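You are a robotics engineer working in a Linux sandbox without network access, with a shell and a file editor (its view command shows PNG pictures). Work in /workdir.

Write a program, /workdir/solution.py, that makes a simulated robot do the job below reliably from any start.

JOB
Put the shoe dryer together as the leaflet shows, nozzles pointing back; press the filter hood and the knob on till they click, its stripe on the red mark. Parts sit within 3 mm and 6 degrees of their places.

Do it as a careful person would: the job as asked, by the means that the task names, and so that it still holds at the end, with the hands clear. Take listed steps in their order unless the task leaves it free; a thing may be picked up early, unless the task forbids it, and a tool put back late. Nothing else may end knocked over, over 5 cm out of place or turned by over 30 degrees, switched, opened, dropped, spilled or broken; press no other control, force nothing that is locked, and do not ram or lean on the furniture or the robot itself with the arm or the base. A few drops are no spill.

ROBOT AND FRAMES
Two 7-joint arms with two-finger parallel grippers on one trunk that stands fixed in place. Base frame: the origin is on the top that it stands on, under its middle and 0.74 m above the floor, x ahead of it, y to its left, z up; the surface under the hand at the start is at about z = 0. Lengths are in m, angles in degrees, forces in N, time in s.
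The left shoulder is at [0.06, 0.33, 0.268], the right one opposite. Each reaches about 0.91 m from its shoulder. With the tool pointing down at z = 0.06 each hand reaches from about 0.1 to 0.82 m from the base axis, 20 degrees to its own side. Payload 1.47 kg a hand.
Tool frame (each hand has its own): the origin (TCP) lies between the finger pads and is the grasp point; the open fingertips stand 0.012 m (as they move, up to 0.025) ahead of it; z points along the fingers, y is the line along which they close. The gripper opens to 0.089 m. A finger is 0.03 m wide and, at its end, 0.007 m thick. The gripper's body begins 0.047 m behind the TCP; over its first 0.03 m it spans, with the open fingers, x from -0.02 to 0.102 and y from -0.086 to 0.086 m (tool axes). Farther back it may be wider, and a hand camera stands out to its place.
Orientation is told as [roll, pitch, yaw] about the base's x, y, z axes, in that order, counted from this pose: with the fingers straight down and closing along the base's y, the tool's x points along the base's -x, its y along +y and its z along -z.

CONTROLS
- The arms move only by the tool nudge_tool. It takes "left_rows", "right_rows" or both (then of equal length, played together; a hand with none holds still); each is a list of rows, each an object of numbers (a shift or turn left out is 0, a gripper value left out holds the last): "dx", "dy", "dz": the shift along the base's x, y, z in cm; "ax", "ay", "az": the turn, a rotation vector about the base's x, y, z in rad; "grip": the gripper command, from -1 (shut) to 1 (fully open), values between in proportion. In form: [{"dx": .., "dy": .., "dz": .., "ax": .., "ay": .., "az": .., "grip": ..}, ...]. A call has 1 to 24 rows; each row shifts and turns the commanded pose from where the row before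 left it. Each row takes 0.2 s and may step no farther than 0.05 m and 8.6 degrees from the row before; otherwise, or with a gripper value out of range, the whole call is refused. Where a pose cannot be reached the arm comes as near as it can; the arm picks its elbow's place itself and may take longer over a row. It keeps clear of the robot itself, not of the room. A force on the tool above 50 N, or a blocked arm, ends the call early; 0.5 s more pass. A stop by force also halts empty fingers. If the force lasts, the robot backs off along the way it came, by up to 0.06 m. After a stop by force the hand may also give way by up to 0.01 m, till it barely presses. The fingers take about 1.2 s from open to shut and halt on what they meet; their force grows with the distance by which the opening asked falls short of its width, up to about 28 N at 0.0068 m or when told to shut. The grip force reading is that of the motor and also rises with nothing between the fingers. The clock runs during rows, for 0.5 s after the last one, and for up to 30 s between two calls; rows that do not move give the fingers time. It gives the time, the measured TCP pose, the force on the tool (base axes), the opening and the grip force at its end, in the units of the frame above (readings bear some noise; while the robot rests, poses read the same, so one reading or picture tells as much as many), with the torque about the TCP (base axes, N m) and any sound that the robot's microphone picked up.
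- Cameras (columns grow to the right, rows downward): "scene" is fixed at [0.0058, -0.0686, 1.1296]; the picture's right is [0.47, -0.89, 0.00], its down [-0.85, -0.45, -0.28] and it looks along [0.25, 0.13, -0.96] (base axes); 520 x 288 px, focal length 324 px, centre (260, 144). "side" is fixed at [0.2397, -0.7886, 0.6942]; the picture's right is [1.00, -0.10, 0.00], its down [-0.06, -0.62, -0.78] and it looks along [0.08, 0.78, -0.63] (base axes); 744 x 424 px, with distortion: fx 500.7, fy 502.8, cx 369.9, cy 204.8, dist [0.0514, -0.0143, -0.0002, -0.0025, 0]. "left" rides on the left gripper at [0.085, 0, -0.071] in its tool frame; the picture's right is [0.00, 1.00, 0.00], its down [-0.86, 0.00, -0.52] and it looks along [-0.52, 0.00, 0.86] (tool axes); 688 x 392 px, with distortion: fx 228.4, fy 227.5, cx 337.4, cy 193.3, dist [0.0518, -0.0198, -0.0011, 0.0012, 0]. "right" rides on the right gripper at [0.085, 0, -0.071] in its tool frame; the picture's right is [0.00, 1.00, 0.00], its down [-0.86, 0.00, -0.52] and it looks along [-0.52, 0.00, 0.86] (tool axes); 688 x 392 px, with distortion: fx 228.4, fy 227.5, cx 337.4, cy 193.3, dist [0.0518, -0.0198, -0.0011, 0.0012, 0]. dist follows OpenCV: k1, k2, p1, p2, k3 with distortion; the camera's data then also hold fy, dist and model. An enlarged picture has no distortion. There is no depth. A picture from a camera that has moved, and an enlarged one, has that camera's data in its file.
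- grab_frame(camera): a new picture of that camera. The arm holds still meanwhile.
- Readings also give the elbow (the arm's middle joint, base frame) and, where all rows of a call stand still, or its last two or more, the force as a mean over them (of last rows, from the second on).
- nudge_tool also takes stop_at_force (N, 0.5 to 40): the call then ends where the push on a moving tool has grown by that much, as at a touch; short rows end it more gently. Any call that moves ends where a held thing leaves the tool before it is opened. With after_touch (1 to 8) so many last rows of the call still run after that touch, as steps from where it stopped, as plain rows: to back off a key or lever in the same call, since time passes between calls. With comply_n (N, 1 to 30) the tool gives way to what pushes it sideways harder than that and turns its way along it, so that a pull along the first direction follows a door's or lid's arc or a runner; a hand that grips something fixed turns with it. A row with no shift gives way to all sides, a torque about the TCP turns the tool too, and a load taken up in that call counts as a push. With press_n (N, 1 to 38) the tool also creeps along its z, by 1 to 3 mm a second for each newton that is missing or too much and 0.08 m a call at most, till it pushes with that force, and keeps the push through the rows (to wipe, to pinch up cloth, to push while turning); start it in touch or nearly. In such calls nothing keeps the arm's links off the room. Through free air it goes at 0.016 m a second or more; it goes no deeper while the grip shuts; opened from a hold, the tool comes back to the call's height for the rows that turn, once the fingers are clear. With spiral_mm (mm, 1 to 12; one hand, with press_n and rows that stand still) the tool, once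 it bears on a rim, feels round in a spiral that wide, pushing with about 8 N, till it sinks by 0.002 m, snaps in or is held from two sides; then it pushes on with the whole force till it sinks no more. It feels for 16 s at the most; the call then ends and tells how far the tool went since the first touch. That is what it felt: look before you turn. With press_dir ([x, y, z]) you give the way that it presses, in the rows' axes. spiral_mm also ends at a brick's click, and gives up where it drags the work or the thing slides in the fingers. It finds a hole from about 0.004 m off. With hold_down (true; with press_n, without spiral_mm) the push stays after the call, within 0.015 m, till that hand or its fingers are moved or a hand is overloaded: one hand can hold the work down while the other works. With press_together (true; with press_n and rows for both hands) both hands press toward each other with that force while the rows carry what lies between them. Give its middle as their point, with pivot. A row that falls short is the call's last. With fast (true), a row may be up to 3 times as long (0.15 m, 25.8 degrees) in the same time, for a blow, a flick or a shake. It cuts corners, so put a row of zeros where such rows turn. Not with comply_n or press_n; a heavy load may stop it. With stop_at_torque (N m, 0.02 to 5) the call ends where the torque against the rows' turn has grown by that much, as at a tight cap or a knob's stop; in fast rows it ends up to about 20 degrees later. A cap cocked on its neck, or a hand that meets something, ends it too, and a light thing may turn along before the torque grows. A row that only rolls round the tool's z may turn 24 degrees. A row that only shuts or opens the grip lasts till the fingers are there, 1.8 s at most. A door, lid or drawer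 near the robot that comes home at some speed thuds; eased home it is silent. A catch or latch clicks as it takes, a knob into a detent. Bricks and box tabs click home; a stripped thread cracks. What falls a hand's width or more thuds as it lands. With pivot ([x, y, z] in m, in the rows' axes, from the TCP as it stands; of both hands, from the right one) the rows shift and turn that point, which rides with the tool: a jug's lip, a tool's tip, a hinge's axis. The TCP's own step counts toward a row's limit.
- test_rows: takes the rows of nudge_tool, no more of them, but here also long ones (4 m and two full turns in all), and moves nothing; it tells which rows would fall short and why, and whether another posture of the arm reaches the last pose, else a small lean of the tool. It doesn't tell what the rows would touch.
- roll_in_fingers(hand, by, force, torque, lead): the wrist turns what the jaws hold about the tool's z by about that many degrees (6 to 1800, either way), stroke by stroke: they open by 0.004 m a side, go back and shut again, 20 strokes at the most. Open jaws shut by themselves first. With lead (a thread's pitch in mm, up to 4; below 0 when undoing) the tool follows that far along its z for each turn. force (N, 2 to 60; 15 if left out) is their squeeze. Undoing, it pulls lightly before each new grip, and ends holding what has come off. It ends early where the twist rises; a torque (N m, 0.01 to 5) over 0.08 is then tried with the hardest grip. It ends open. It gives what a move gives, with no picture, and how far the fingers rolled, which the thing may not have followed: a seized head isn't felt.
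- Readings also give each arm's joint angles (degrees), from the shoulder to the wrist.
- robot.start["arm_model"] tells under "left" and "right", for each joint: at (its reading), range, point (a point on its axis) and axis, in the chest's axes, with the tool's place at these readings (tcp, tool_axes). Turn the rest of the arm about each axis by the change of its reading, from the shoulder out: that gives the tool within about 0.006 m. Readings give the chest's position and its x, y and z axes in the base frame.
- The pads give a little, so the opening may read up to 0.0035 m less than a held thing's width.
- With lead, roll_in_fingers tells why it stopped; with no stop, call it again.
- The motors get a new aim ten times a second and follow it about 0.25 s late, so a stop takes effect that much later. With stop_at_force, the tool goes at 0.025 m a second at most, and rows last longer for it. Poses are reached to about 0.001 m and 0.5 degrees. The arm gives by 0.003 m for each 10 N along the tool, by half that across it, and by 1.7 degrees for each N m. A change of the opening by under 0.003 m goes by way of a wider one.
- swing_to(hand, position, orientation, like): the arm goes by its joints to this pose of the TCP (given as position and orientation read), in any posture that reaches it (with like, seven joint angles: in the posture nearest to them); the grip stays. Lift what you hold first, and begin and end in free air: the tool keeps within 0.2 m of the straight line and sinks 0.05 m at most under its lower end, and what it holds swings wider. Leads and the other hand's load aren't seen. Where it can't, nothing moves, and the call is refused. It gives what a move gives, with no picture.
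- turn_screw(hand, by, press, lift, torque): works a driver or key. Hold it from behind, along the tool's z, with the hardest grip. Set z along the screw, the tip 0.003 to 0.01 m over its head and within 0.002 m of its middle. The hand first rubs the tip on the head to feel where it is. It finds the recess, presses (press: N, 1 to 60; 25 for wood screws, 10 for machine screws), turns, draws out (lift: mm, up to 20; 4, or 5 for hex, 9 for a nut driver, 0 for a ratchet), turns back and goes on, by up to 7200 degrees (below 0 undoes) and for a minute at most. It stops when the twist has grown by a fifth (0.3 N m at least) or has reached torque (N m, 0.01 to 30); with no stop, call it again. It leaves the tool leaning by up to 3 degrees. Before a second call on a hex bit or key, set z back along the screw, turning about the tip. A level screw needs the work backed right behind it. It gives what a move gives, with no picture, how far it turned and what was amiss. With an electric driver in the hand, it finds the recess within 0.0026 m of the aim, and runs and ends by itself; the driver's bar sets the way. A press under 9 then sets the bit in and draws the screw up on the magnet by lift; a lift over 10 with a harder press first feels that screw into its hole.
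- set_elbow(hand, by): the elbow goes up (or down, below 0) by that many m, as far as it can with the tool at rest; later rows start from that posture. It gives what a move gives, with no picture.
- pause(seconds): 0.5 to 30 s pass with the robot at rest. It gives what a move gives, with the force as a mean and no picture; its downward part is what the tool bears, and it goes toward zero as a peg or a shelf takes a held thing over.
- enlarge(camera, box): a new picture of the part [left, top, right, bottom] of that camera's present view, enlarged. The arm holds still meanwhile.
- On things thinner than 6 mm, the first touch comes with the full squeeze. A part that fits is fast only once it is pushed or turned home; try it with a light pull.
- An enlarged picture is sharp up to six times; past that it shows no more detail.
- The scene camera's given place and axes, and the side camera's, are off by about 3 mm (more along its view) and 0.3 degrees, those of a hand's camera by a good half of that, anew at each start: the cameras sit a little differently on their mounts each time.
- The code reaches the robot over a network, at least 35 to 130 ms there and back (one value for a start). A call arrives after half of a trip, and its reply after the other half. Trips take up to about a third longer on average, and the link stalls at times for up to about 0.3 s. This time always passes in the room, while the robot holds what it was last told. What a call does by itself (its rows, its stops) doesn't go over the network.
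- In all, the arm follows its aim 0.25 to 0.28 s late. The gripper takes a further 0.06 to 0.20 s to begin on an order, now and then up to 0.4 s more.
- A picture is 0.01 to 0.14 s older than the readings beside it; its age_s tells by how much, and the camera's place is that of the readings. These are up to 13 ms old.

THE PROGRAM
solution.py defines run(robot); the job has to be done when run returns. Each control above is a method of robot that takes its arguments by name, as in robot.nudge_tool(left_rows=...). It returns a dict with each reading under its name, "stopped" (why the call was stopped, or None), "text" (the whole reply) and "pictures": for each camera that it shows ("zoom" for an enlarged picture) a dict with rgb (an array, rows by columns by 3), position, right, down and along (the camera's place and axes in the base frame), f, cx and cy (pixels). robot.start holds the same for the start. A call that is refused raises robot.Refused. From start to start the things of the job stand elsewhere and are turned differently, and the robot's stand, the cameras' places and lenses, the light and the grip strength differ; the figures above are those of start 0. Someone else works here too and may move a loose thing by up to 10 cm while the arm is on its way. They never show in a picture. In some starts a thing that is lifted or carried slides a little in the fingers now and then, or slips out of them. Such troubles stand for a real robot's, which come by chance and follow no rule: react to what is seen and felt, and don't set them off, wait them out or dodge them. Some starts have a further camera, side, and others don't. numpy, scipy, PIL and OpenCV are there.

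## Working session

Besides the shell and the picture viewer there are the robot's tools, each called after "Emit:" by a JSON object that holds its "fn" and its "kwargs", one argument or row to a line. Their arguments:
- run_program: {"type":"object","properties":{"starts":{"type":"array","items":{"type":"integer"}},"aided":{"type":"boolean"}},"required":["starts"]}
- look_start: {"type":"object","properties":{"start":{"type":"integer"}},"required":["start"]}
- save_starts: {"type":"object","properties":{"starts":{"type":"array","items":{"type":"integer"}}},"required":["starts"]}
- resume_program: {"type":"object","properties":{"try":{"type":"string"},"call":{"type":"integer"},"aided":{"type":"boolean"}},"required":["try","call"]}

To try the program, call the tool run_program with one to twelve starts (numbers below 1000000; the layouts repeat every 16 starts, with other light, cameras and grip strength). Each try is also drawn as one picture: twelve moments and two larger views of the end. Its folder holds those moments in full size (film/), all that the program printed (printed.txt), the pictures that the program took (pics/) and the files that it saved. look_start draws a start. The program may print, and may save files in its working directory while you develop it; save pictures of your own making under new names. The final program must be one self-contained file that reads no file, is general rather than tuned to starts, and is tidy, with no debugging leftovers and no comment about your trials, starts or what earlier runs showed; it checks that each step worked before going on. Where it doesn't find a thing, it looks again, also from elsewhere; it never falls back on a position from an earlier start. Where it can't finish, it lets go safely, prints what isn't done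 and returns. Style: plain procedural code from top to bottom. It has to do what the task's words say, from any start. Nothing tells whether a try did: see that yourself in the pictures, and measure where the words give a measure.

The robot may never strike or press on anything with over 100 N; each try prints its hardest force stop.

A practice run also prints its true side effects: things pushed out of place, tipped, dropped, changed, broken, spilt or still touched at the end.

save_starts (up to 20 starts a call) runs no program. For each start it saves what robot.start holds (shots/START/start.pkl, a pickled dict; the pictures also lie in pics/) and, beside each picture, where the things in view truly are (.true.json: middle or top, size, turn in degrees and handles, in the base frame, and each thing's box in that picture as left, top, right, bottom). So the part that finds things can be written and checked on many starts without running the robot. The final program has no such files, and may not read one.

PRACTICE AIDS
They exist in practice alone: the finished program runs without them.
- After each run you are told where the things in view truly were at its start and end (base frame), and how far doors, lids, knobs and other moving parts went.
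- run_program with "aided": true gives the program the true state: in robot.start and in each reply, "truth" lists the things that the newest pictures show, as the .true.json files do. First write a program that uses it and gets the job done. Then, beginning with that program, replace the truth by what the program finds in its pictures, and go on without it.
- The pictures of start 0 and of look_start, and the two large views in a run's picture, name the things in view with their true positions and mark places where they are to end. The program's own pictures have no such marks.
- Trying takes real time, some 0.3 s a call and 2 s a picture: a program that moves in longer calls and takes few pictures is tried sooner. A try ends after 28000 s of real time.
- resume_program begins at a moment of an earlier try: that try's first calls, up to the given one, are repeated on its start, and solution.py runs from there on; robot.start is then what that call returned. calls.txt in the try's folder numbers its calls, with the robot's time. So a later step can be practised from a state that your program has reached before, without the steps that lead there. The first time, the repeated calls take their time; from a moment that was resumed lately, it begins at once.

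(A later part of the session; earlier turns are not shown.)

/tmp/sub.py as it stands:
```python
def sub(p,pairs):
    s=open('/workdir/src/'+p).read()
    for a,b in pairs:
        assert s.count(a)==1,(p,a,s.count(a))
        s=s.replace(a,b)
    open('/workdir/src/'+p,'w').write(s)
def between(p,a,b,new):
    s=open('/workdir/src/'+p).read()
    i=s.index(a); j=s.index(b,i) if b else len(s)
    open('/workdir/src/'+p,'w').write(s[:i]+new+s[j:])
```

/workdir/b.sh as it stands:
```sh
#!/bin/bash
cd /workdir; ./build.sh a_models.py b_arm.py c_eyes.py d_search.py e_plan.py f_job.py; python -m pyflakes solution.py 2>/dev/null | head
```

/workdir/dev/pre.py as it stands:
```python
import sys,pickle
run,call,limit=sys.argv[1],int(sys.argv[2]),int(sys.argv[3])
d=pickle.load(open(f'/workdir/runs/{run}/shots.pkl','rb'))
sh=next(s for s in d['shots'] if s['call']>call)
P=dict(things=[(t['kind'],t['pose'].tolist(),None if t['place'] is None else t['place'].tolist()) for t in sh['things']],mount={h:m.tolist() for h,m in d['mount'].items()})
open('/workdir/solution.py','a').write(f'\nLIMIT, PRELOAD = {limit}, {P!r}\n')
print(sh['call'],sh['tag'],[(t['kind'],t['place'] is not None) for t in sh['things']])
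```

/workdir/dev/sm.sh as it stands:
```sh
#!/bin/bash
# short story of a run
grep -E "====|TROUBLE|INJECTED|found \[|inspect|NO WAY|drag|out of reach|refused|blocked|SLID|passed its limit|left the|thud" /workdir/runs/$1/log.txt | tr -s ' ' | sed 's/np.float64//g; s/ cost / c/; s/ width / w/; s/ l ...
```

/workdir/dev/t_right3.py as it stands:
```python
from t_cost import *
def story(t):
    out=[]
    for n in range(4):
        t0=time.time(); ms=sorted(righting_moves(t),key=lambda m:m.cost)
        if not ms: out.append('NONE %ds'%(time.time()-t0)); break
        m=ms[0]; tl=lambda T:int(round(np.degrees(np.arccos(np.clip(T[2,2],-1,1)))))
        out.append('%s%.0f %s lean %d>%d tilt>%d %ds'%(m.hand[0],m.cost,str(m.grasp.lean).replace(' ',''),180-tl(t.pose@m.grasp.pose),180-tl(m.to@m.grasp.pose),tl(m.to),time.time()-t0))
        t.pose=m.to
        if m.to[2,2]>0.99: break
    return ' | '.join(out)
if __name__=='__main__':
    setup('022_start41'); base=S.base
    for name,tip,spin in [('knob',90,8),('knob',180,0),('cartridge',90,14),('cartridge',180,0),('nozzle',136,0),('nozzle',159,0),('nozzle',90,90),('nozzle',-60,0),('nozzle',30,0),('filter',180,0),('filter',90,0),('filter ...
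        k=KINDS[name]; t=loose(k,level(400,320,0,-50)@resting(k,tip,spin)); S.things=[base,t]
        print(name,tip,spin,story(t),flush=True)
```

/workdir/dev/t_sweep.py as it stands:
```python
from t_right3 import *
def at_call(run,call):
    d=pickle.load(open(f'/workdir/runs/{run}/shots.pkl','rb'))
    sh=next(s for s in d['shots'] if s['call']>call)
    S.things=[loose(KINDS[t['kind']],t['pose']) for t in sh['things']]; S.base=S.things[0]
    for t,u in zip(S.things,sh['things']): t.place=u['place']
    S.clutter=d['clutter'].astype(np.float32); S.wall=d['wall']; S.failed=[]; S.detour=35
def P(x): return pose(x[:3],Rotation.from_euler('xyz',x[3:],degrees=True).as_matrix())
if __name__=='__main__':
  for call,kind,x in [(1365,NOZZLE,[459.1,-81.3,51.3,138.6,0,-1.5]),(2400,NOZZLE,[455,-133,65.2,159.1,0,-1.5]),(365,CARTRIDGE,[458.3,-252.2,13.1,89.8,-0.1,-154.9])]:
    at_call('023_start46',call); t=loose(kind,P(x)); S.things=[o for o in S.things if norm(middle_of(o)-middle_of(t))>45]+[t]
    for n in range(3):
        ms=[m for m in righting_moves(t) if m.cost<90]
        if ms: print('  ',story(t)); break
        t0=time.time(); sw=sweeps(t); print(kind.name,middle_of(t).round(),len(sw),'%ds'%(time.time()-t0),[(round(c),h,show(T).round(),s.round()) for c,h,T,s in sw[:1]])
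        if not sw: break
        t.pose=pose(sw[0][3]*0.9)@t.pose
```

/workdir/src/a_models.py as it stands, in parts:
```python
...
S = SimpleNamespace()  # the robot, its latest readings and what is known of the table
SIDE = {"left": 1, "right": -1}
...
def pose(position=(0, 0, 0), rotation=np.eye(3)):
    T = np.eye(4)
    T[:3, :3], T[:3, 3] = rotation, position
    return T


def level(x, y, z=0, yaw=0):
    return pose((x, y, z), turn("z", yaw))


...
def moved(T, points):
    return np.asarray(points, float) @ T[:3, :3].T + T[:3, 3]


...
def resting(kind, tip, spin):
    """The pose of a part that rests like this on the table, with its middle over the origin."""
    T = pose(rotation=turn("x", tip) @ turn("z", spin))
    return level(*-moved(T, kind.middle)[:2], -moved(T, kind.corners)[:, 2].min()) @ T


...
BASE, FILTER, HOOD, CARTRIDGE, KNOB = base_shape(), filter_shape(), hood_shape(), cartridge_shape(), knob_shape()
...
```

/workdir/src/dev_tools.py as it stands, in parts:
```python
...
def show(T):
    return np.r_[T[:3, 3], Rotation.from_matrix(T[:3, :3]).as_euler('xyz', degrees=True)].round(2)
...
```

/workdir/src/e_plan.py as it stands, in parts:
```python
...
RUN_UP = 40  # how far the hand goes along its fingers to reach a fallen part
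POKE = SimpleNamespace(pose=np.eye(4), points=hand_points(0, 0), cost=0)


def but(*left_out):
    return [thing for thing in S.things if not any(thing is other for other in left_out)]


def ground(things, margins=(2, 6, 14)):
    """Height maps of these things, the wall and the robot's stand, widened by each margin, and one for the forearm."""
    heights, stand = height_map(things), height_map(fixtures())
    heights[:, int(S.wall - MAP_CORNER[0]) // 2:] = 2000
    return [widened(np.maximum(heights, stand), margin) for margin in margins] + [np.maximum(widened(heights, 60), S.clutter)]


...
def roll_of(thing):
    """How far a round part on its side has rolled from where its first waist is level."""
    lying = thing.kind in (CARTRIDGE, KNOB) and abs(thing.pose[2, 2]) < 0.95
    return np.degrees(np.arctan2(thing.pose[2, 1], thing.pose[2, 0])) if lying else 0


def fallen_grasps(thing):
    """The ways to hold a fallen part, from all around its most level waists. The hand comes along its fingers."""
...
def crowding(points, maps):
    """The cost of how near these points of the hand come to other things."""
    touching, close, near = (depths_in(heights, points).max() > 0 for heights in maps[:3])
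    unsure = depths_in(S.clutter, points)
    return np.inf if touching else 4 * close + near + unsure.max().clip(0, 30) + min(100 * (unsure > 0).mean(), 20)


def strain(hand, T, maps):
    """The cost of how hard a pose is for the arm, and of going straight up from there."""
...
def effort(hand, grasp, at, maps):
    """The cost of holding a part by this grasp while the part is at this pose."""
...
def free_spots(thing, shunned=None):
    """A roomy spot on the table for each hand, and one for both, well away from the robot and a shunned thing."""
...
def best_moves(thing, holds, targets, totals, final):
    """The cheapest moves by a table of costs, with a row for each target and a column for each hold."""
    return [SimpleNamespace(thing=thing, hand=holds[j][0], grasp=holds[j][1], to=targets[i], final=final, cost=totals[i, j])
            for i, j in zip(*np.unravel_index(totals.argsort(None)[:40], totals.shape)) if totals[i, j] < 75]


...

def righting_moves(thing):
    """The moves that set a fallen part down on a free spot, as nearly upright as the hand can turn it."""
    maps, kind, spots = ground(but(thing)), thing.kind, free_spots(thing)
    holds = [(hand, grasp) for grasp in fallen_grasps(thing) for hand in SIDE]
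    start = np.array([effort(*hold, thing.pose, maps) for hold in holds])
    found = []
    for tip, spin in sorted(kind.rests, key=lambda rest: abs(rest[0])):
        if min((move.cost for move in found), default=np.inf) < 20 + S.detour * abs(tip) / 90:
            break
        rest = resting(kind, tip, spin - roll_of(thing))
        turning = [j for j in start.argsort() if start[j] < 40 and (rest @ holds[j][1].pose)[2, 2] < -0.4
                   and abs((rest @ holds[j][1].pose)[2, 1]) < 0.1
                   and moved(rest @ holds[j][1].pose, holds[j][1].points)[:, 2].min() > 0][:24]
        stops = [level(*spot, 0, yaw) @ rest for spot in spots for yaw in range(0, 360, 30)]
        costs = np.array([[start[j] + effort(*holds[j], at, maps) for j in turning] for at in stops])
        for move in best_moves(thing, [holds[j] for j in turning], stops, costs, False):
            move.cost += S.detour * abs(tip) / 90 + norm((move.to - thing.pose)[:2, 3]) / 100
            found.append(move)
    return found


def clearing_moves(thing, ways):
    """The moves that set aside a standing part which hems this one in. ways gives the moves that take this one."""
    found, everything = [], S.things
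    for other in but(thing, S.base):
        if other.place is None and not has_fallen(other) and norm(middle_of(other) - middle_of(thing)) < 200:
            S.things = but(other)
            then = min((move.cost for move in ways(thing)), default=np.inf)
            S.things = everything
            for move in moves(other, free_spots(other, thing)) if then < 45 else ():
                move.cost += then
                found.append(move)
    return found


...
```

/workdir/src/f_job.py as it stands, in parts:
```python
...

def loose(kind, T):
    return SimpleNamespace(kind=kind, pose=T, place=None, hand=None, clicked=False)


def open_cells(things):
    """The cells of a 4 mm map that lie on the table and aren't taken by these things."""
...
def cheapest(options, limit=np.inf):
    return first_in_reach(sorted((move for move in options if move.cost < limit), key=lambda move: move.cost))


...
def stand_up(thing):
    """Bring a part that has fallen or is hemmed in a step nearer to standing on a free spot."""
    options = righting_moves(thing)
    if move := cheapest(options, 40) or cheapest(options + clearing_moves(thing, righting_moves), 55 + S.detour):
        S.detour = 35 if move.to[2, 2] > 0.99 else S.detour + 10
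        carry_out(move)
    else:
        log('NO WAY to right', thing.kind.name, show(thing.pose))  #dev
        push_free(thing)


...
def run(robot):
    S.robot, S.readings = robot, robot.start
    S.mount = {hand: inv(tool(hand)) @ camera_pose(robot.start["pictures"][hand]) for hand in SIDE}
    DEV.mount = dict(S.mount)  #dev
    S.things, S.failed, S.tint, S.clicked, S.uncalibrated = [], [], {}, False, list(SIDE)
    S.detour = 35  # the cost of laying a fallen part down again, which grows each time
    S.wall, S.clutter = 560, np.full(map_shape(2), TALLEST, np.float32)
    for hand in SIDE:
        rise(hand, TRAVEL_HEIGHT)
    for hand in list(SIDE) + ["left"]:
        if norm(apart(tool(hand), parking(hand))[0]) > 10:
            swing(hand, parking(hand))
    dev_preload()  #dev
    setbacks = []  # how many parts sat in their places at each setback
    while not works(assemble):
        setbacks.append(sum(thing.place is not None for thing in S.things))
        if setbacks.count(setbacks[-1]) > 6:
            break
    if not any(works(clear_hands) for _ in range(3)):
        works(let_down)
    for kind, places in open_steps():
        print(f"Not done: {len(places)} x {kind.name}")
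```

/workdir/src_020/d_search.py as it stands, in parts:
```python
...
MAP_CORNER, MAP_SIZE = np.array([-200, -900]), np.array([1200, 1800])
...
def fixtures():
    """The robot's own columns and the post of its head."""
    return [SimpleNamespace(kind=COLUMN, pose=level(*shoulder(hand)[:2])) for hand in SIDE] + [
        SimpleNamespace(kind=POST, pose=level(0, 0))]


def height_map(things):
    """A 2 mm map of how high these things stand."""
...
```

```bash
cd /workdir; dev/sm.sh 025_start47 | cut -c1-190; cat dev/t_cost.py
```

```text
[71 765s] inspect knob [ 400.2 -143.3 9.1] 3 0.8 [(0.8, 178), (0.8, 178), (0.7, 4), (0.69, 4), (0.53, 68)]
[71 765s] found [ 400.3 -143. 18.7 -179.9 1.7 18.1] E(0 0 1|-4 tilt180)
[73 765s] ==== knob right c73.67 l(225, -180, 4, 0, 15) w32 VIA [ 400.3 -143. ] [ 560. -296. 17.8 -180. 0. -150. ]
[93 821s] held -0.04 0.0 0.17 SLID [ -2.4 -0. -4.7 0. -17.2 -0. ] 31.6 E(-5 1 -4|1 tilt180)
[123 869s] inspect knob [ 560. -296. 8.9] 3 0.84 [(0.84, 178), (0.84, 178), (0.74, 4), (0.74, 4), (0.5, 68)]
[123 869s] found [ 562.6 -296.7 18.6 178.9 0.4 14.4] E(0 0 1|165 tilt180)
[127 886s] ==== knob left c70.07 l(225, 150, 11, 0, 9) w32 VIA [ 562.6 -296.7] [ 551.1 -296. 15.9 -90. 45. -90. ]
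[183 983s] inspect knob [ 560. -296. 15.9] 3 0.81 [(0.81, 89), (0.78, 89), (0.77, 89), (0.77, 89), (0.77, 89)]
[183 983s] found [ 550.1 -299.3 16.3 90.1 -43.2 87.3] E(0 0 0|0 tilt90)
[185 983s] ==== knob right c55.03 l(46, 90, 0, 0, 14) w32.0 VIA [ 550.1 -299.3] [ 552.3 -300.4 15.9 90. -43.2 120. ]
[235 1071s] inspect knob [ 560. -296. 15.9] 3 0.84 [(0.84, 90), (0.82, 90), (0.81, 90), (0.81, 90), (0.81, 90)]
[235 1071s] found [ 552.2 -300.1 16.1 90.8 -41. 119. ] E(0 0 0|-1 tilt90)
[237 1071s] ==== knob right c65.05 l(229, -90, 0, 0, 15) w32.0 VIA [ 552.2 -300.1] [ 552.3 -300.4 15.9 90. -41. 120. ]
[287 1165s] inspect knob [ 560. -296. 15.9] 3 0.85 [(0.85, 90), (0.81, 90), (0.81, 90), (0.81, 91), (0.8, 91)]
[287 1165s] found [ 551.8 -300.9 16.1 90.4 -42.1 120. ] E(0 0 0|-1 tilt90)
[289 1165s] ==== knob right c75.03 l(47, 90, 0, 0, 14) w32.0 VIA [ 551.8 -300.9] [ 552.3 -300.4 15.9 90. -42.1 120. ]
[339 1251s] inspect knob [ 560. -296. 15.9] 3 0.84 [(0.84, 91), (0.82, 91), (0.82, 91), (0.81, 91), (0.81, 91)]
[339 1251s] found [ 552. -299.8 16.6 91.5 -43.9 118.6] E(0 0 0|-1 tilt90)
[341 1251s] ==== knob right c85.07 l(46, 90, 0, 0, 15) w32.0 VIA [ 552. -299.7] [ 552.3 -300.4 15.9 90. -43.9 120. ]
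[387 1336s] inspect knob [ 560. -296. 15.9] 3 0.84 [(0.84, 90), (0.82, 90), (0.81, 90), (0.81, 90), (0.81, 90)]
[387 1336s] found [ 552. -298.3 16.2 90.9 -43.3 119. ] E(0 0 0|-1 tilt90)
[389 1336s] ==== knob right c95.07 l(46, 90, 0, 0, 14) w32.0 VIA [ 552. -298.3] [ 552.3 -300.4 15.9 90. -43.3 120. ]
from lib import *
exec(source())
def log(*a): pass
def first_in_reach(options): return next(iter(options),None)
KINDS={k.name:k for k in (BASE,FILTER,HOOD,CARTRIDGE,KNOB,LONG_TUBE,SHORT_TUBE,NOZZLE)}
def setup(run):
    d=pickle.load(open(f'/workdir/runs/{run}/shots.pkl','rb'))
    sh=next(s for s in d['shots'] if s['tag'].startswith('pick'))
    S.things=[loose(KINDS[t['kind']],t['pose']) for t in sh['things']]; S.base=S.things[0]
    S.clutter=d['clutter'].astype(np.float32); S.wall=d['wall']; S.failed=[]; S.detour=35
if __name__=='__main__':
  for run in sys.argv[1:]:
    setup(run)
    for t in but(S.base):
        maps=ground(but(t))
        cs=sorted(((effort(h,g,t.pose,maps),h,g) for g in grasps(t.kind) for h in SIDE),key=lambda x:x[0])
        c,h,g=cs[0]; pts=moved(t.pose@g.pose,g.points)
        col,row=((pts[:,:2]-MAP_CORNER)/2).round().astype(int).clip(0,MAP_SIZE//2-1).T
        dep=S.clutter[row,col]-pts[:,2]
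        if c>8 or awkwardness(t.kind,t.pose)>12: print(run,t.kind.name,t.pose[:2,3].round(),'now %.1f'%c,h,g.lean,'later %.1f'%awkwardness(t.kind,t.pose),'crowd %.1f strain %.1f'%(crowding(pts,maps),strain(h,t.pose@g.pose,maps)),'share %.3f'%(dep>0).mean(),pts[dep.argmax()].round(),dep.max().round())
```

```bash
cd /workdir; ./b.sh; cd dev; cat > t_loop.py <<'E'
from t_sweep import *
at_call('025_start47',200)
t=next(x for x in S.things if x.kind is KNOB); t.pose=P([550.1,-299.3,16.3,90.1,-43.2,87.3])
print([(o.kind.name,o.pose[:2,3].round(),o.place is not None) for o in S.things], S.wall)
maps=ground(but(t)); spots=free_spots(t); print(spots)
holds=[(h,g) for g in fallen_grasps(t) for h in SIDE]
start=np.array([effort(*h,t.pose,maps) for h in holds]); print(len(holds), np.isfinite(start).sum())
rest=resting(KNOB,0,-roll_of(t))
for j in start.argsort():
    h,g=holds[j]; T=rest@g.pose
    if T[2,2]<-0.4 and abs(T[2,1])<0.1:
        A=t.pose@g.pose
        print(h,g.lean,round(start[j],1),'low',moved(T,g.points)[:,2].min().round(1),'lowA',moved(A,g.points)[:,2].min().round(1),'tilt',np.degrees(np.arccos(-A[2,2])).round(),'crowd',crowding(moved(A,g.points),maps),'strain',strain(h,A,maps))
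E
python t_loop.py | head -60
```

```text
ok 0.38
[('base', array([350.,  95.]), False), ('filter hood', array([308., 183.]), True), ('filter', array([308., 183.]), True), ('cartridge', array([308.,  83.]), True), ('nozzle', array([ 313., -201.]), False), ('nozzle', array([510., 484.]), False), ('nozzle', array([134.,  10.]), False), ('nozzle', array([172., 165.]), False), ('long tube', array([486.,  54.]), False), ('long tube', array([ 542., -167.]), False), ('short tube', array([414., 374.]), False), ('short tube', array([ 455., -164.]), False), ('knob', array([ 550., -299.]), False)] 744
[array([ 560, -296]), array([ 202, -130]), array([300, 470])]
660 106
left (226, -30, 4, -4, 14) inf low -3.4 lowA -4.2 tilt 60.0 crowd inf strain inf
right (226, -30, 4, -4, 14) inf low -3.4 lowA -4.2 tilt 60.0 crowd inf strain inf
left (226, -30, 4, 4, 14) inf low -7.4 lowA 2.8 tilt 60.0 crowd inf strain inf
right (226, -30, 4, 4, 14) inf low -7.4 lowA 2.8 tilt 60.0 crowd inf strain inf
left (226, -30, 4, -8, 14) inf low -1.4 lowA -7.6 tilt 60.0 crowd inf strain inf
right (226, -30, 4, -8, 14) inf low -1.4 lowA -7.6 tilt 60.0 crowd inf strain inf
left (226, -30, 4, 8, 14) inf low -9.4 lowA 6.2 tilt 60.0 crowd inf strain inf
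right (226, -30, 4, 8, 14) inf low -9.4 lowA 6.2 tilt 60.0 crowd inf strain inf
left (226, -30, 0, 4, 18) inf low -10.9 lowA 0.8 tilt 60.0 crowd inf strain inf
right (226, -30, 0, 4, 18) inf low -10.9 lowA 0.8 tilt 60.0 crowd inf strain inf
left (226, -30, 0, -8, 18) inf low -4.9 lowA -9.6 tilt 60.0 crowd inf strain inf
right (226, -30, 0, -8, 18) inf low -4.9 lowA -9.6 tilt 60.0 crowd inf strain inf
left (226, -30, 0, 8, 18) inf low -12.9 lowA 4.2 tilt 60.0 crowd inf strain inf
right (226, -30, 0, 8, 18) inf low -12.9 lowA 4.2 tilt 60.0 crowd inf strain inf
left (226, -30, 4, 0, 14) inf low -5.4 lowA -0.7 tilt 60.0 crowd inf strain inf
right (226, -30, 4, 0, 14) inf low -5.4 lowA -0.7 tilt 60.0 crowd inf strain inf
left (226, -45, 11, -8, 7) inf low -5.5 lowA -0.7 tilt 45.0 crowd inf strain inf
right (226, -45, 11, -8, 7) inf low -5.5 lowA -0.7 tilt 45.0 crowd inf strain inf
left (226, -45, 11, 8, 7) inf low -16.8 lowA 10.6 tilt 45.0 crowd inf strain inf
right (226, -45, 11, 8, 7) inf low -16.8 lowA 10.6 tilt 45.0 crowd inf strain 1734.762110641008
left (226, -30, 0, 0, 18) inf low -8.9 lowA -2.7 tilt 60.0 crowd inf strain inf
right (226, -30, 0, 0, 18) inf low -8.9 lowA -2.7 tilt 60.0 crowd inf strain inf
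left (226, -30, 0, -4, 18) inf low -6.9 lowA -6.2 tilt 60.0 crowd inf strain inf
right (226, -30, 0, -4, 18) inf low -6.9 lowA -6.2 tilt 60.0 crowd inf strain inf
left (226, -45, 8, 8, 10) inf low -18.9 lowA 8.5 tilt 45.0 crowd inf strain inf
right (226, -45, 8, 8, 10) inf low -18.9 lowA 8.5 tilt 45.0 crowd inf strain 1737.1356928983193
left (226, -45, 11, 0, 7) inf low -11.1 lowA 5.0 tilt 45.0 crowd inf strain inf
right (226, -45, 11, 0, 7) inf low -11.1 lowA 5.0 tilt 45.0 crowd inf strain inf
left (226, -45, 11, -4, 7) inf low -8.3 lowA 2.1 tilt 45.0 crowd inf strain inf
right (226, -45, 11, -4, 7) inf low -8.3 lowA 2.1 tilt 45.0 crowd inf strain inf
left (226, -45, 11, 4, 7) inf low -13.9 lowA 7.8 tilt 45.0 crowd inf strain inf
right (226, -45, 11, 4, 7) inf low -13.9 lowA 7.8 tilt 45.0 crowd inf strain inf
left (46, 30, 8, 4, 10) inf low 0.0 lowA -44.1 tilt 60.0 crowd inf strain inf
right (46, 30, 8, 4, 10) inf low 0.0 lowA -44.1 tilt 60.0 crowd inf strain inf
left (46, 30, 8, -8, 10) inf low -6.0 lowA -33.7 tilt 60.0 crowd inf strain inf
right (46, 30, 8, -8, 10) inf low -6.0 lowA -33.7 tilt 60.0 crowd inf strain inf
left (46, 30, 8, 8, 10) inf low 2.0 lowA -47.5 tilt 60.0 crowd inf strain inf
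right (46, 30, 8, 8, 10) inf low 2.0 lowA -47.5 tilt 60.0 crowd inf strain inf
left (46, 30, 11, 0, 7) inf low 0.6 lowA -39.1 tilt 60.0 crowd inf strain inf
right (46, 30, 11, 0, 7) inf low 0.6 lowA -39.1 tilt 60.0 crowd inf strain inf
left (46, 30, 4, -8, 14) inf low -9.4 lowA -35.7 tilt 60.0 crowd inf strain inf
right (46, 30, 4, -8, 14) inf low -9.4 lowA -35.7 tilt 60.0 crowd inf strain inf
left (46, 30, 4, 8, 14) inf low -1.4 lowA -49.5 tilt 60.0 crowd inf strain inf
right (46, 30, 4, 8, 14) inf low -1.4 lowA -49.5 tilt 60.0 crowd inf strain inf
left (46, 30, 8, 0, 10) inf low -2.0 lowA -40.6 tilt 60.0 crowd inf strain inf
right (46, 30, 8, 0, 10) inf low -2.0 lowA -40.6 tilt 60.0 crowd inf strain inf
left (46, 30, 8, -4, 10) inf low -4.0 lowA -37.1 tilt 60.0 crowd inf strain inf
right (46, 30, 8, -4, 10) inf low -4.0 lowA -37.1 tilt 60.0 crowd inf strain inf
left (46, 30, 0, 8, 18) inf low -4.9 lowA -51.5 tilt 60.0 crowd inf strain inf
right (46, 30, 0, 8, 18) inf low -4.9 lowA -51.5 tilt 60.0 crowd inf strain inf
left (46, 30, 4, 0, 14) inf low -5.4 lowA -42.6 tilt 60.0 crowd inf strain inf
right (46, 30, 4, 0, 14) inf low -5.4 lowA -42.6 tilt 60.0 crowd inf strain inf
left (46, 30, 4, -4, 14) inf low -7.4 lowA -39.1 tilt 60.0 crowd inf strain inf
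right (46, 30, 4, -4, 14) inf low -7.4 lowA -39.1 tilt 60.0 crowd inf strain inf
left (46, 30, 4, 4, 14) inf low -3.4 lowA -46.1 tilt 60.0 crowd inf strain inf
right (46, 30, 4, 4, 14) inf low -3.4 lowA -46.1 tilt 60.0 crowd inf strain inf
left (226, -30, 8, 0, 10) inf low -2.0 lowA 1.3 tilt 60.0 crowd inf strain infTraceback (most recent call last):
  File "/workdir/dev/t_loop.py", line 13, in <module>
    print(h,g.lean,round(start[j],1),'low',moved(T,g.points)[:,2].min().round(1),'lowA',moved(A,g.points)[:,2].min().round(1),'tilt',np.degrees(np.arccos(-A[2,2])).round(),'crowd',crowding(moved(A,g.points),maps),'strain',strain(h,A,maps))
    ~~~~~^^^^^^^^^^^^^^^^^^^^^^^^^^^^^^^^^^^^^^^^^^^^^^^^^^^^^^^^^^^^^^^^^^^^^^^^^^^^^^^^^^^^^^^^^^^^^^^^^^^^^^^^^^^^^^^^^^^^^^^^^^^^^^^^^^^^^^^^^^^^^^^^^^^^^^^^^^^^^^^^^^^^^^^^^^^^^^^^^^^^^^^^^^^^^^^^^^^^^^^^^^^^^^^^^^^^^^^^^^^^^^^^^^^^^^
BrokenPipeError: [Errno 32] Broken pipe
```

```bash
cd /workdir; cp -r src src_025; cd dev; cat > /tmp/e.py <<'E'
from sub import *
between('e_plan.py','def righting_moves(thing):','def clearing_moves(','''def rests_of(thing):
    """The ways to set a part down, the most upright first, each as its tip and its pose over the origin."""
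    return [(abs(tip), resting(thing.kind, tip, spin - roll_of(thing)))
            for tip, spin in sorted(thing.kind.rests, key=lambda rest: abs(rest[0]))]


def can_rest(grasp, rest):
    """Whether a part that is held like this can be set down like that."""
    T = rest @ grasp.pose
    return T[2, 2] < -0.4 and abs(T[2, 1]) < 0.1 and moved(T, grasp.points)[:, 2].min() > 0


def onward_efforts(lying, tip, stops, maps):
    """The cost of taking a part that lies like this from each stop, by a grasp that can turn it further upright."""
    better = [rest for less, rest in rests_of(lying) if less < tip]
    ways = [grasp for grasp in fallen_grasps(lying) if can_rest(grasp, lying.pose) and any(can_rest(grasp, at) for at in better)]
    ways = sorted(ways, key=lambda grasp: grasp.cost + 10 * (lying.pose @ grasp.pose)[2, 2])[:10]
    return np.array([[min((effort(hand, grasp, at, maps) for grasp in ways for hand in SIDE), default=np.inf)] for at in stops])


def righting_moves(thing):
    """The moves that set a fallen part down on a free spot, upright or so that a further move can right it."""
    maps, spots = ground(but(thing)), free_spots(thing)
    holds = [(hand, grasp) for grasp in fallen_grasps(thing) for hand in SIDE]
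    start = np.array([effort(*hold, thing.pose, maps) for hold in holds])
    found = []
    for tip, rest in rests_of(thing):
        turning = [j for j in start.argsort() if start[j] < 40 and can_rest(holds[j][1], rest)][:24]
        if not turning or min((move.cost for move in found), default=np.inf) < 25 + S.detour * tip / 90:
            continue
        stops = [level(*spot, 0, yaw) @ rest for spot in spots for yaw in range(0, 360, 30)]
        costs = np.array([[start[j] + effort(*holds[j], at, maps) for j in turning] for at in stops])
        if tip:
            costs += onward_efforts(loose(thing.kind, rest), tip, stops, maps)
        for move in best_moves(thing, [holds[j] for j in turning], stops, costs, False):
            move.cost += S.detour * tip / 90 + norm((move.to - thing.pose)[:2, 3]) / 100
            found.append(move)
    return found


''')
sub('f_job.py',[('''def loose(kind, T):
    return SimpleNamespace(kind=kind, pose=T, place=None, hand=None, clicked=False)


''',''),
('cheapest(options + clearing_moves(thing, righting_moves), 55 + S.detour)','cheapest(options + clearing_moves(thing, righting_moves), 50 + 2 * S.detour)'),
('S.detour = 35 if move','S.detour = DETOUR if move'),
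('    S.detour = 35  # the cost of laying a fallen part down again, which grows each time\n','    S.detour = DETOUR\n')])
sub('e_plan.py',[('def but(*left_out):','''def loose(kind, T):
    return SimpleNamespace(kind=kind, pose=T, place=None, hand=None, clicked=False)


def but(*left_out):'''),
('POKE = Simple','DETOUR = 25  # the cost of laying a fallen part down again; it grows each time\nPOKE = Simple')])
E
cat sub.py; python /tmp/e.py 2>&1 || PYTHONPATH=. python /tmp/e.py; cd ..; ./b.sh; cd dev; sed -i 's/S.detour=35/S.detour=DETOUR/' t_cost.py t_sweep.py
cat > t_loop.py <<'E'
from t_sweep import *
at_call('025_start47',200)
t=next(x for x in S.things if x.kind is KNOB)
for x in ([400.3,-143,18.7,-179.9,1.7,18.1],[550.1,-299.3,16.3,90.1,-43.2,87.3],[562.6,-296.7,18.6,178.9,0.4,14.4]):
    t.pose=P(x); print(story(t), show(t.pose))
E
python t_loop.py & python t_right3.py 0 > /tmp/r0 & python t_right3.py 1 > /tmp/r1 & wait; cat /tmp/r0 /tmp/r1; nproc
```

```text
def sub(p,pairs):
    s=open('/workdir/src/'+p).read()
    for a,b in pairs:
        assert s.count(a)==1,(p,a,s.count(a))
        s=s.replace(a,b)
    open('/workdir/src/'+p,'w').write(s)
def between(p,a,b,new):
    s=open('/workdir/src/'+p).read()
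    i=s.index(a); j=s.index(b,i) if b else len(s)
    open('/workdir/src/'+p,'w').write(s[:i]+new+s[j:])
ok 0.35
r59 (225,-180,4,0,15) lean 2>0 tilt>180 8s | r57 (45,-180,4,0,15) lean 0>0 tilt>180 9s | r57 (45,-180,4,0,15) lean 0>0 tilt>180 9s | r57 (45,-180,4,0,15) lean 0>0 tilt>180 9s [ 202.  -130.    17.8  180.     0.    30. ]
r32 (46,90,0,0,14) lean 0>0 tilt>90 3s | l21 (46,60,8,8,9) lean 30>60 tilt>0 1s [ 560.  -296.     0.     0.     0.   133.2]
r57 (90,-180,4,0,15) lean 1>0 tilt>180 6s | r57 (225,-180,4,0,15) lean 0>0 tilt>180 6s | r57 (225,-180,4,0,15) lean 0>0 tilt>180 6s | r57 (225,-180,4,0,15) lean 0>0 tilt>180 6s [ 560.  -296.    17.8  180.     0.   150. ]
knob 90 8 l30 (82,90,0,0,14) lean 0>0 tilt>90 3s | l13 (82,60,8,8,9) lean 30>60 tilt>0 1s
cartridge 90 14 l14 (76,60,8,-4,10) lean 30>60 tilt>0 2s
nozzle 136 0 l29 (270,-75,11,8,26) lean 61>45 tilt>30 8s | l3 (270,0,4,0,35) lean 30>0 tilt>0 4s
nozzle 90 90 l13 (0,60,8,0,16) lean 30>60 tilt>0 3s
nozzle 30 0 l3 (270,0,4,0,35) lean 30>0 tilt>0 4s
filter 90 0 l20 (90,60,8,8,21) lean 30>60 tilt>0 2s
filter hood 90 90 l13 (0,60,8,4,36) lean 30>60 tilt>0 3s
long tube 90 90 l11 (180,-60,4,0,20) lean 30>60 tilt>0 6s
knob 180 0 l50 (0,150,11,0,9) lean 30>60 tilt>90 5s | r26 (0,60,8,8,10) lean 30>60 tilt>0 1s
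cartridge 180 0 l50 (90,150,15,0,14) lean 30>60 tilt>90 13s | r22 (90,60,8,0,11) lean 30>60 tilt>0 2s
nozzle 159 0 l44 (90,150,0,0,40) lean 9>14 tilt>136 7s | l21 (90,90,0,0,26) lean 46>60 tilt>30 8s | l4 (90,0,4,0,35) lean 30>0 tilt>0 3s
nozzle -60 0 l5 (90,-45,0,0,24) lean 15>45 tilt>0 3s
filter 180 0 l47 (0,150,8,-4,17) lean 30>60 tilt>90 5s | r25 (0,60,8,8,28) lean 30>60 tilt>0 2s
filter hood 180 0 r49 (90,150,4,-4,24) lean 30>60 tilt>90 4s | r12 (90,60,8,4,23) lean 30>60 tilt>0 2s
short tube 90 0 l10 (270,-60,4,0,26) lean 30>60 tilt>0 3s
short tube 180 0 l40 (270,-135,4,-8,29) lean 45>45 tilt>90 7s | l10 (270,-60,4,0,26) lean 30>60 tilt>0 3s
2
```

```bash
cd /workdir/dev; cat > /tmp/e.py <<'E'
from sub import *
sub('e_plan.py',[("""            move.cost += S.detour * tip / 90 + norm((move.to - thing.pose)[:2, 3]) / 100
""","""            no_gain = rest[2, 2] < min(thing.pose[2, 2] + 0.1, 0.99)
            move.cost += S.detour * (tip / 90 + no_gain) + norm((move.to - thing.pose)[:2, 3]) / 100
""")])
sub('f_job.py',[('50 + 2 * S.detour)','85 + S.detour)')])
E
PYTHONPATH=. python /tmp/e.py; cd ..; ./b.sh; cd dev; python t_loop.py & python t_sweep.py; wait
```

```text
ok 0.26
r84 (225,-180,4,0,15) lean 2>0 tilt>180 4s | r82 (45,-180,4,0,15) lean 0>0 tilt>180 5s | r82 (45,-180,4,0,15) lean 0>0 tilt>180 5s | r82 (45,-180,4,0,15) lean 0>0 tilt>180 5s [ 202.  -130.    17.8  180.     0.    30. ]
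r57 (46,90,0,0,14) lean 0>0 tilt>90 2s | l21 (46,60,8,8,9) lean 30>60 tilt>0 0s [ 560.  -296.     0.     0.     0.   133.2]
r82 (90,-180,4,0,15) lean 1>0 tilt>180 6s | r82 (225,-180,4,0,15) lean 0>0 tilt>180 6s | r82 (225,-180,4,0,15) lean 0>0 tilt>180 6s | r82 (225,-180,4,0,15) lean 0>0 tilt>180 6s [ 560.  -296.    17.8  180.     0.   150. ]
nozzle [ 458. -125.   33.] 2 2s [(140, 'right', array([486., -34.,  36., 180.,  35.,  30.]), array([  -0., -210.,    0.]))]
   r61 (90,90,4,-4,19) lean 49>60 tilt>30 4s | l3 (90,0,4,0,35) lean 30>0 tilt>0 2s
nozzle [ 454. -167.   33.] 55 3s [(88, 'right', array([476., -63.,  35., 180.,  15.,  30.]), array([  -0., -232.,    0.]))]
   r45 (270,-150,0,0,40) lean 9>14 tilt>136 5s | r31 (90,90,0,0,26) lean 46>60 tilt>30 5s | l3 (90,0,4,0,35) lean 30>0 tilt>0 3s
cartridge [ 450. -234.   13.] 66 3s [(50, 'right', array([ 460., -188.,   35.,  180.,  -15.,  180.]), array([  49., -184.,    0.]))]
   r57 (89,90,0,0,13) lean 0>0 tilt>90 2s | r10 (89,60,8,0,11) lean 30>60 tilt>0 1s
```

```bash
cd /workdir/dev; cat > t_loop2.py <<'E'
from t_sweep import *
at_call('025_start47',200)
t=next(x for x in S.things if x.kind is KNOB); t.pose=P([562.6,-296.7,18.6,178.9,0.4,14.4])
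maps=ground(but(t)); spots=free_spots(t); print(spots)
holds=[(h,g) for g in fallen_grasps(t) for h in SIDE]
start=np.array([effort(*h,t.pose,maps) for h in holds]); print(len(holds), np.isfinite(start).sum())
for tip,rest in rests_of(t):
    turning=[j for j in start.argsort() if start[j]<40 and can_rest(holds[j][1],rest)][:24]
    if not turning or tip!=90: continue
    print(tip,[(holds[j][0],holds[j][1].lean,round(start[j])) for j in turning][:6])
    stops=[level(*spot,0,yaw)@rest for spot in spots for yaw in range(0,360,30)]
    c=np.array([[start[j]+effort(*holds[j],at,maps) for j in turning] for at in stops])
    print(c.min(1).clip(0,999).round().reshape(3,-1)); print(onward_efforts(loose(t.kind,rest),tip,stops,maps).clip(0,999).round().reshape(3,-1))
E
python t_loop2.py
cat > t_map.py <<'E'
from t_sweep import *
at_call('025_start47',200)
im=np.dstack([S.clutter.clip(0,255),height_map(S.things+fixtures()).clip(0,128)*2,0*S.clutter]).astype(np.uint8)
for s in free_spots(next(x for x in S.things if x.kind is KNOB)): cv2.circle(im,tuple(int(v) for v in (s-MAP_CORNER)//2),5,(0,0,255),-1)
cv2.imwrite('/tmp/m.png',np.rot90(im)[:, ::-1][::1].copy())
E
python t_map.py
```

```text
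[array([ 560, -296]), array([ 202, -130]), array([300, 470])]
2880 299
90 [('right', (90, 150, 11, 0, 9), 35)]
[[999. 999. 999. 999. 999.  79.  84. 999. 999. 999. 999. 999.]
 [999. 999. 999.  46. 999. 999. 999. 999. 999. 999. 999. 999.]
 [999. 999. 999. 999. 999. 999. 999. 999. 999. 999. 999. 999.]]
[[ 36.  35. 999. 999. 999. 999. 999. 999.   6.  13.  37.  35.]
 [ 25. 999. 999. 999. 999. 999. 999. 999. 999.   7. 999. 999.]
 [  5.  10. 999.   4.   4.  37.  41.  38.   5. 999. 999.  23.]]
90 [('right', (225, 150, 11, 0, 9), 11), ('left', (225, 150, 11, 0, 9), 13)]
[[999. 999. 999.  25. 999.  55.  60. 999. 999. 999. 999. 999.]
 [999. 999. 999.  22. 999. 999. 999. 999. 999. 999. 999. 999.]
 [135. 132.  53. 999. 999. 999.  22. 999. 999. 999.  54. 130.]]
[[ 36.  35. 999. 999. 999. 999. 999. 999.   6.  13.  37.  35.]
 [ 25. 999. 999. 999. 999. 999. 999. 999. 999.   7. 999. 999.]
 [  5.  10. 999.   4.   4.  37.  41.  38.   5. 999. 999.  23.]]
90 [('right', (135, 150, 11, 0, 9), 35)]
[[999. 999. 999. 999. 999.  79.  84. 999. 999. 999. 999. 999.]
 [999. 999. 999.  46. 999. 999. 999. 999. 999. 999. 999. 999.]
 [999. 999. 999. 999. 999. 999. 999. 999. 999. 999. 999. 999.]]
[[ 36.  35. 999. 999. 999. 999. 999. 999.   6.  13.  37.  35.]
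 [ 25. 999. 999. 999. 999. 999. 999. 999. 999.   7. 999. 999.]
 [  5.  10. 999.   4.   4.  37.  41.  38.   5. 999. 999.  23.]]
```

View /tmp/m.png

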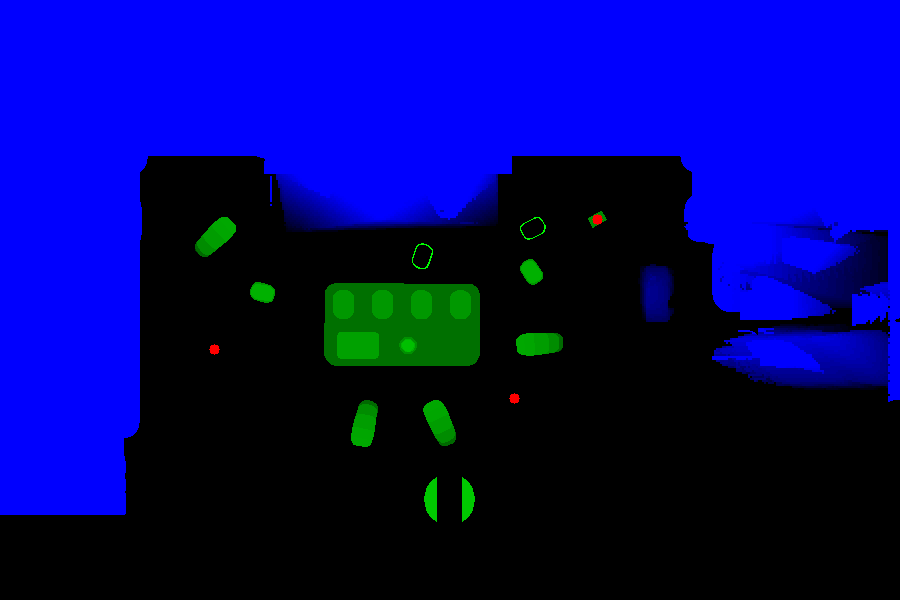

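```bash
cd /workdir/dev; cat > /tmp/e.py <<'E'
from sub import *
sub('e_plan.py',[("""            no_gain = rest[2, 2] < min(thing.pose[2, 2] + 0.1, 0.99)
""",""),
("""        if tip:
            costs += onward_efforts(loose(thing.kind, rest), tip, stops, maps)
""","""        no_gain = rest[2, 2] < min(thing.pose[2, 2] + 0.1, 0.99)
        if tip:
            costs += onward_efforts(loose(thing.kind, rest), tip, stops, maps).clip(max=np.inf if no_gain else DETOUR)
""")])
E
PYTHONPATH=. python /tmp/e.py; cd ..; ./b.sh; cd dev; python t_loop.py; cd ..; python dev/pre.py 023_start47 333 700
```

```text
ok 0.3
r84 (225,-180,4,0,15) lean 2>0 tilt>180 4s | r66 (225,150,11,0,9) lean 30>60 tilt>90 3s | r58 (-135,90,0,0,14) lean 0>0 tilt>90 2s | r18 (-135,60,8,8,10) lean 30>60 tilt>0 1s [ 202. -130.    0.    0.    0.  -45.]
r57 (46,90,0,0,14) lean 0>0 tilt>90 2s | l21 (46,60,8,8,9) lean 30>60 tilt>0 1s [ 560.  -296.     0.     0.     0.   133.2]
l75 (225,150,11,0,9) lean 31>60 tilt>90 6s | r57 (-135,90,0,0,14) lean 0>0 tilt>90 2s | l21 (-135,60,8,8,10) lean 30>60 tilt>0 0s [ 560. -296.    0.    0.    0.  -45.]
340 survey [('base', False), ('filter hood', True), ('filter', True), ('cartridge', True), ('nozzle', False), ('nozzle', False), ('nozzle', False), ('nozzle', False), ('long tube', False), ('long tube', False), ('short tube', False), ('short tube', False)]
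```

Emit:
{"fn": "resume_program", "kwargs": {
  "try": "023_start47",
  "call": 333,
  "aided": true
}}

```text
start 47: the program ran to its end; ended at 1924 s after 704 calls; force stops 0; side effects: none; picture: runs/026_start47/film.png
truly, at the start (base frame, m): shoe dryer base middle [0.35, 0.095, 0.038], turned -90.0 degrees; short air tube middle [0.415, 0.374, 0.045], turned 166.0 degrees; shoe nozzle middle [0.482, 0.234, 0.043], turned -15.0 degrees; long air tube middle [0.486, 0.055, 0.07], turned 74.0 degrees; shoe nozzle middle [0.152, 0.17, 0.043], turned 77.0 degrees; long air tube middle [0.542, -0.166, 0.07], turned 30.0 degrees; shoe nozzle middle [0.152, 0.018, 0.043], turned -66.0 degrees; short air tube middle [0.456, -0.164, 0.045], turned -53.0 degrees; shoe nozzle middle [0.312, -0.181, 0.043], turned 4.0 degrees; air filter middle [0.244, 0.357, 0.01], turned 41.0 degrees; scent cartridge middle [0.405, -0.227, 0.02], turned -137.0 degrees; filter hood middle [0.207, 0.571, 0.013], turned 156.0 degrees; timer knob middle [0.374, -0.287, 0.009], turned 11.0 degrees; leaflet middle [0.638, 0.118, 0.133], turned -88.0 degrees; new brush middle [0.41, -0.415, 0.063], turned 0.0 degrees; wheel cradle middle [0.41, -0.415, 0.013], turned -90.0 degrees
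truly, at the end (base frame, m): shoe dryer base middle [0.35, 0.095, 0.038], turned -90.0 degrees; short air tube middle [0.415, 0.374, 0.045], turned 166.0 degrees; shoe nozzle middle [0.524, 0.469, 0.043], turned -135.0 degrees; long air tube middle [0.39, 0.056, 0.126], turned 89.0 degrees; shoe nozzle middle [0.152, 0.17, 0.043], turned 77.0 degrees; long air tube middle [0.671, -0.107, 0.018], turned 92.0 degrees; shoe nozzle middle [0.152, 0.018, 0.043], turned -66.0 degrees; short air tube middle [0.456, -0.164, 0.045], turned -53.0 degrees; shoe nozzle middle [0.312, -0.181, 0.043], turned 4.0 degrees; scent cartridge middle [0.308, 0.084, 0.076], turned 17.0 degrees; filter hood middle [0.308, 0.183, 0.069], turned -90.0 degrees; timer knob middle [0.307, 0.0, 0.065], turned -90.0 degrees
Trouble: the long tube slipped from the fingers
Trouble: the long tube slipped from the fingers
Trouble: no loose long tube is to be seen
stopped by the dev limit
```

```bash
cd /workdir; dev/sm.sh 026_start47 0 9999 170
```

```text
[70 761s] inspect knob [ 400.4 -143. 9.5] 3 0.82 [(0.82, 177), (0.82, 177), (0.71, 4), (0.71, 4), (0.56, 69)]
[70 761s] found [ 400.3 -143. 18.5 -178.8 1.3 16.1] E(0 0 1|-6 tilt180)
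[72 761s] ==== knob right c84.37 l(225, -180, 4, 0, 15) w32 VIA [ 400.3 -143. ] [ 202. -130. 17.8 180. 0. 30. ]
[117 864s] inspect knob [ 202. -130. 8.9] 3 0.82 [(0.82, 178), (0.82, 178), (0.74, 3), (0.74, 3), (0.62, 70)]
[117 864s] found [ 202.2 -129.7 18.4 -178.8 -0.7 17.1] E(0 -1 1|-13 tilt180)
[119 864s] out of reach right 80.6 (225, 150, 11, 0, 9) [ 180. -130. 28.7]
[124 886s] ==== knob left c89.11 l(225, 150, 11, 0, 9) w32 VIA [ 202.2 -129.7] [300. 461.1 15.9 -90. 45. 0. ]
[171 980s] inspect knob [300. 470. 15.9] 3 0.85 [(0.85, 90), (0.81, 90), (0.81, 90), (0.8, 90), (0.8, 90)]
[171 980s] found [303.3 463.7 16. -90.2 44.6 1.1] E(0 0 0|0 tilt90)
[173 980s] ==== knob left c94.56 l(-134, 90, 0, 0, 14) w32.0 VIA [303.3 463.7] [292.3 465.6 15.9 -90. 44.6 -60. ]
[219 1063s] inspect knob [300. 470. 15.9] 3 0.87 [(0.87, 90), (0.82, 90), (0.82, 90), (0.82, 90), (0.82, 90)]
[219 1063s] found [292.7 465.9 16.4 -91.7 46.9 -61.9] E(0 0 0|-2 tilt90)
[221 1063s] ==== knob left c14.17 l(-136, 60, 8, 8, 9) w32.0 VIA [292.7 465.9] [300. 470. 0. 0. 0. 46.9]
[269 1167s] inspect knob [300. 470. 8.9] 3 0.9 [(0.9, 0), (0.76, 1), (0.69, 179), (0.69, 179), (0.52, 71)]
[269 1167s] found [299.7 471.4 0. 0. 0. 44.8] E(0 0 0|0)
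[271 1167s] ==== knob left c0.12 l0 w32 [299.7 471.3] 
[304 1228s] ==== long tube right c0.13 l0 w34 [486.1 54.3] 
[329 1266s] held 0.47 0.77 0.71 SLID [ 0.1 -0. 3.2 -0. 0.3 -0. ] 33.9 E(0 0 -1|0)
[335 1270s] ==== long tube right c0.66 l0 w34 [ 542.4 -166.5] 
[347 1294s] nudge_tool heard: thud
[348 1294s] swing_to stopped (right hand): the held thing left the tool; the commanded pose is now the measured one
[353 1311s] TROUBLE the long tube slipped from the fingers
[421 1431s] inspect long tube [ 541.8 -165.1 68. ] 3 0.71 [(0.71, 0), (0.71, 0), (0.5, 179), (0.5, 179), (0.12, 97)]
[421 1431s] found [ 541.8 -164.9 0. 0. 0. 29. ] E(0 0 -1|0)
[423 1431s] ==== long tube right c0.65 l0 w34 [ 541.8 -164.9] 
[435 1459s] nudge_tool heard: thud
[436 1460s] swing_to stopped (right hand): the held thing left the tool; the commanded pose is now the measured one
[441 1475s] TROUBLE the long tube slipped from the fingers
[507 1588s] inspect long tube [334.9 790.4 82.1] 3 0.34 [(0.34, 179), (0.34, 179), (0.29, 179), (0.29, 179), (0.28, 2)]
[526 1624s] inspect long tube [ 557.2 -582.3 17.2] 3 0.22 [(0.22, 92), (0.21, 89), (0.18, 90), (0.17, 78), (0.15, 96)]
[550 1667s] inspect long tube [561.6 259.4 15.9] 3 0.2 [(0.2, 99), (0.2, 90), (0.18, 87), (0.16, 107), (0.16, 89)]
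[599 1752s] inspect long tube [334.5 790.6 81. ] 3 0.31 [(0.3, 0), (0.3, 0), (0.24, 177), (0.24, 177), (0.12, 93)]
[620 1789s] inspect long tube [ 561.6 -585.7 10.9] 3 0.22 [(0.22, 88), (0.2, 95), (0.2, 90), (0.16, 88), (0.12, 89)]
[649 1837s] inspect long tube [353.6 -30.8 67.6] 3 0.42 [(0.42, 95), (0.41, 90), (0.28, 90), (0.26, 101), (0.23, 89)]
[673 1877s] inspect long tube [566.2 124.4 15.7] 3 0.28 [(0.28, 89), (0.26, 89), (0.23, 89), (0.2, 89), (0.2, 87)]
[673 1877s] TROUBLE no loose long tube is to be seen
```

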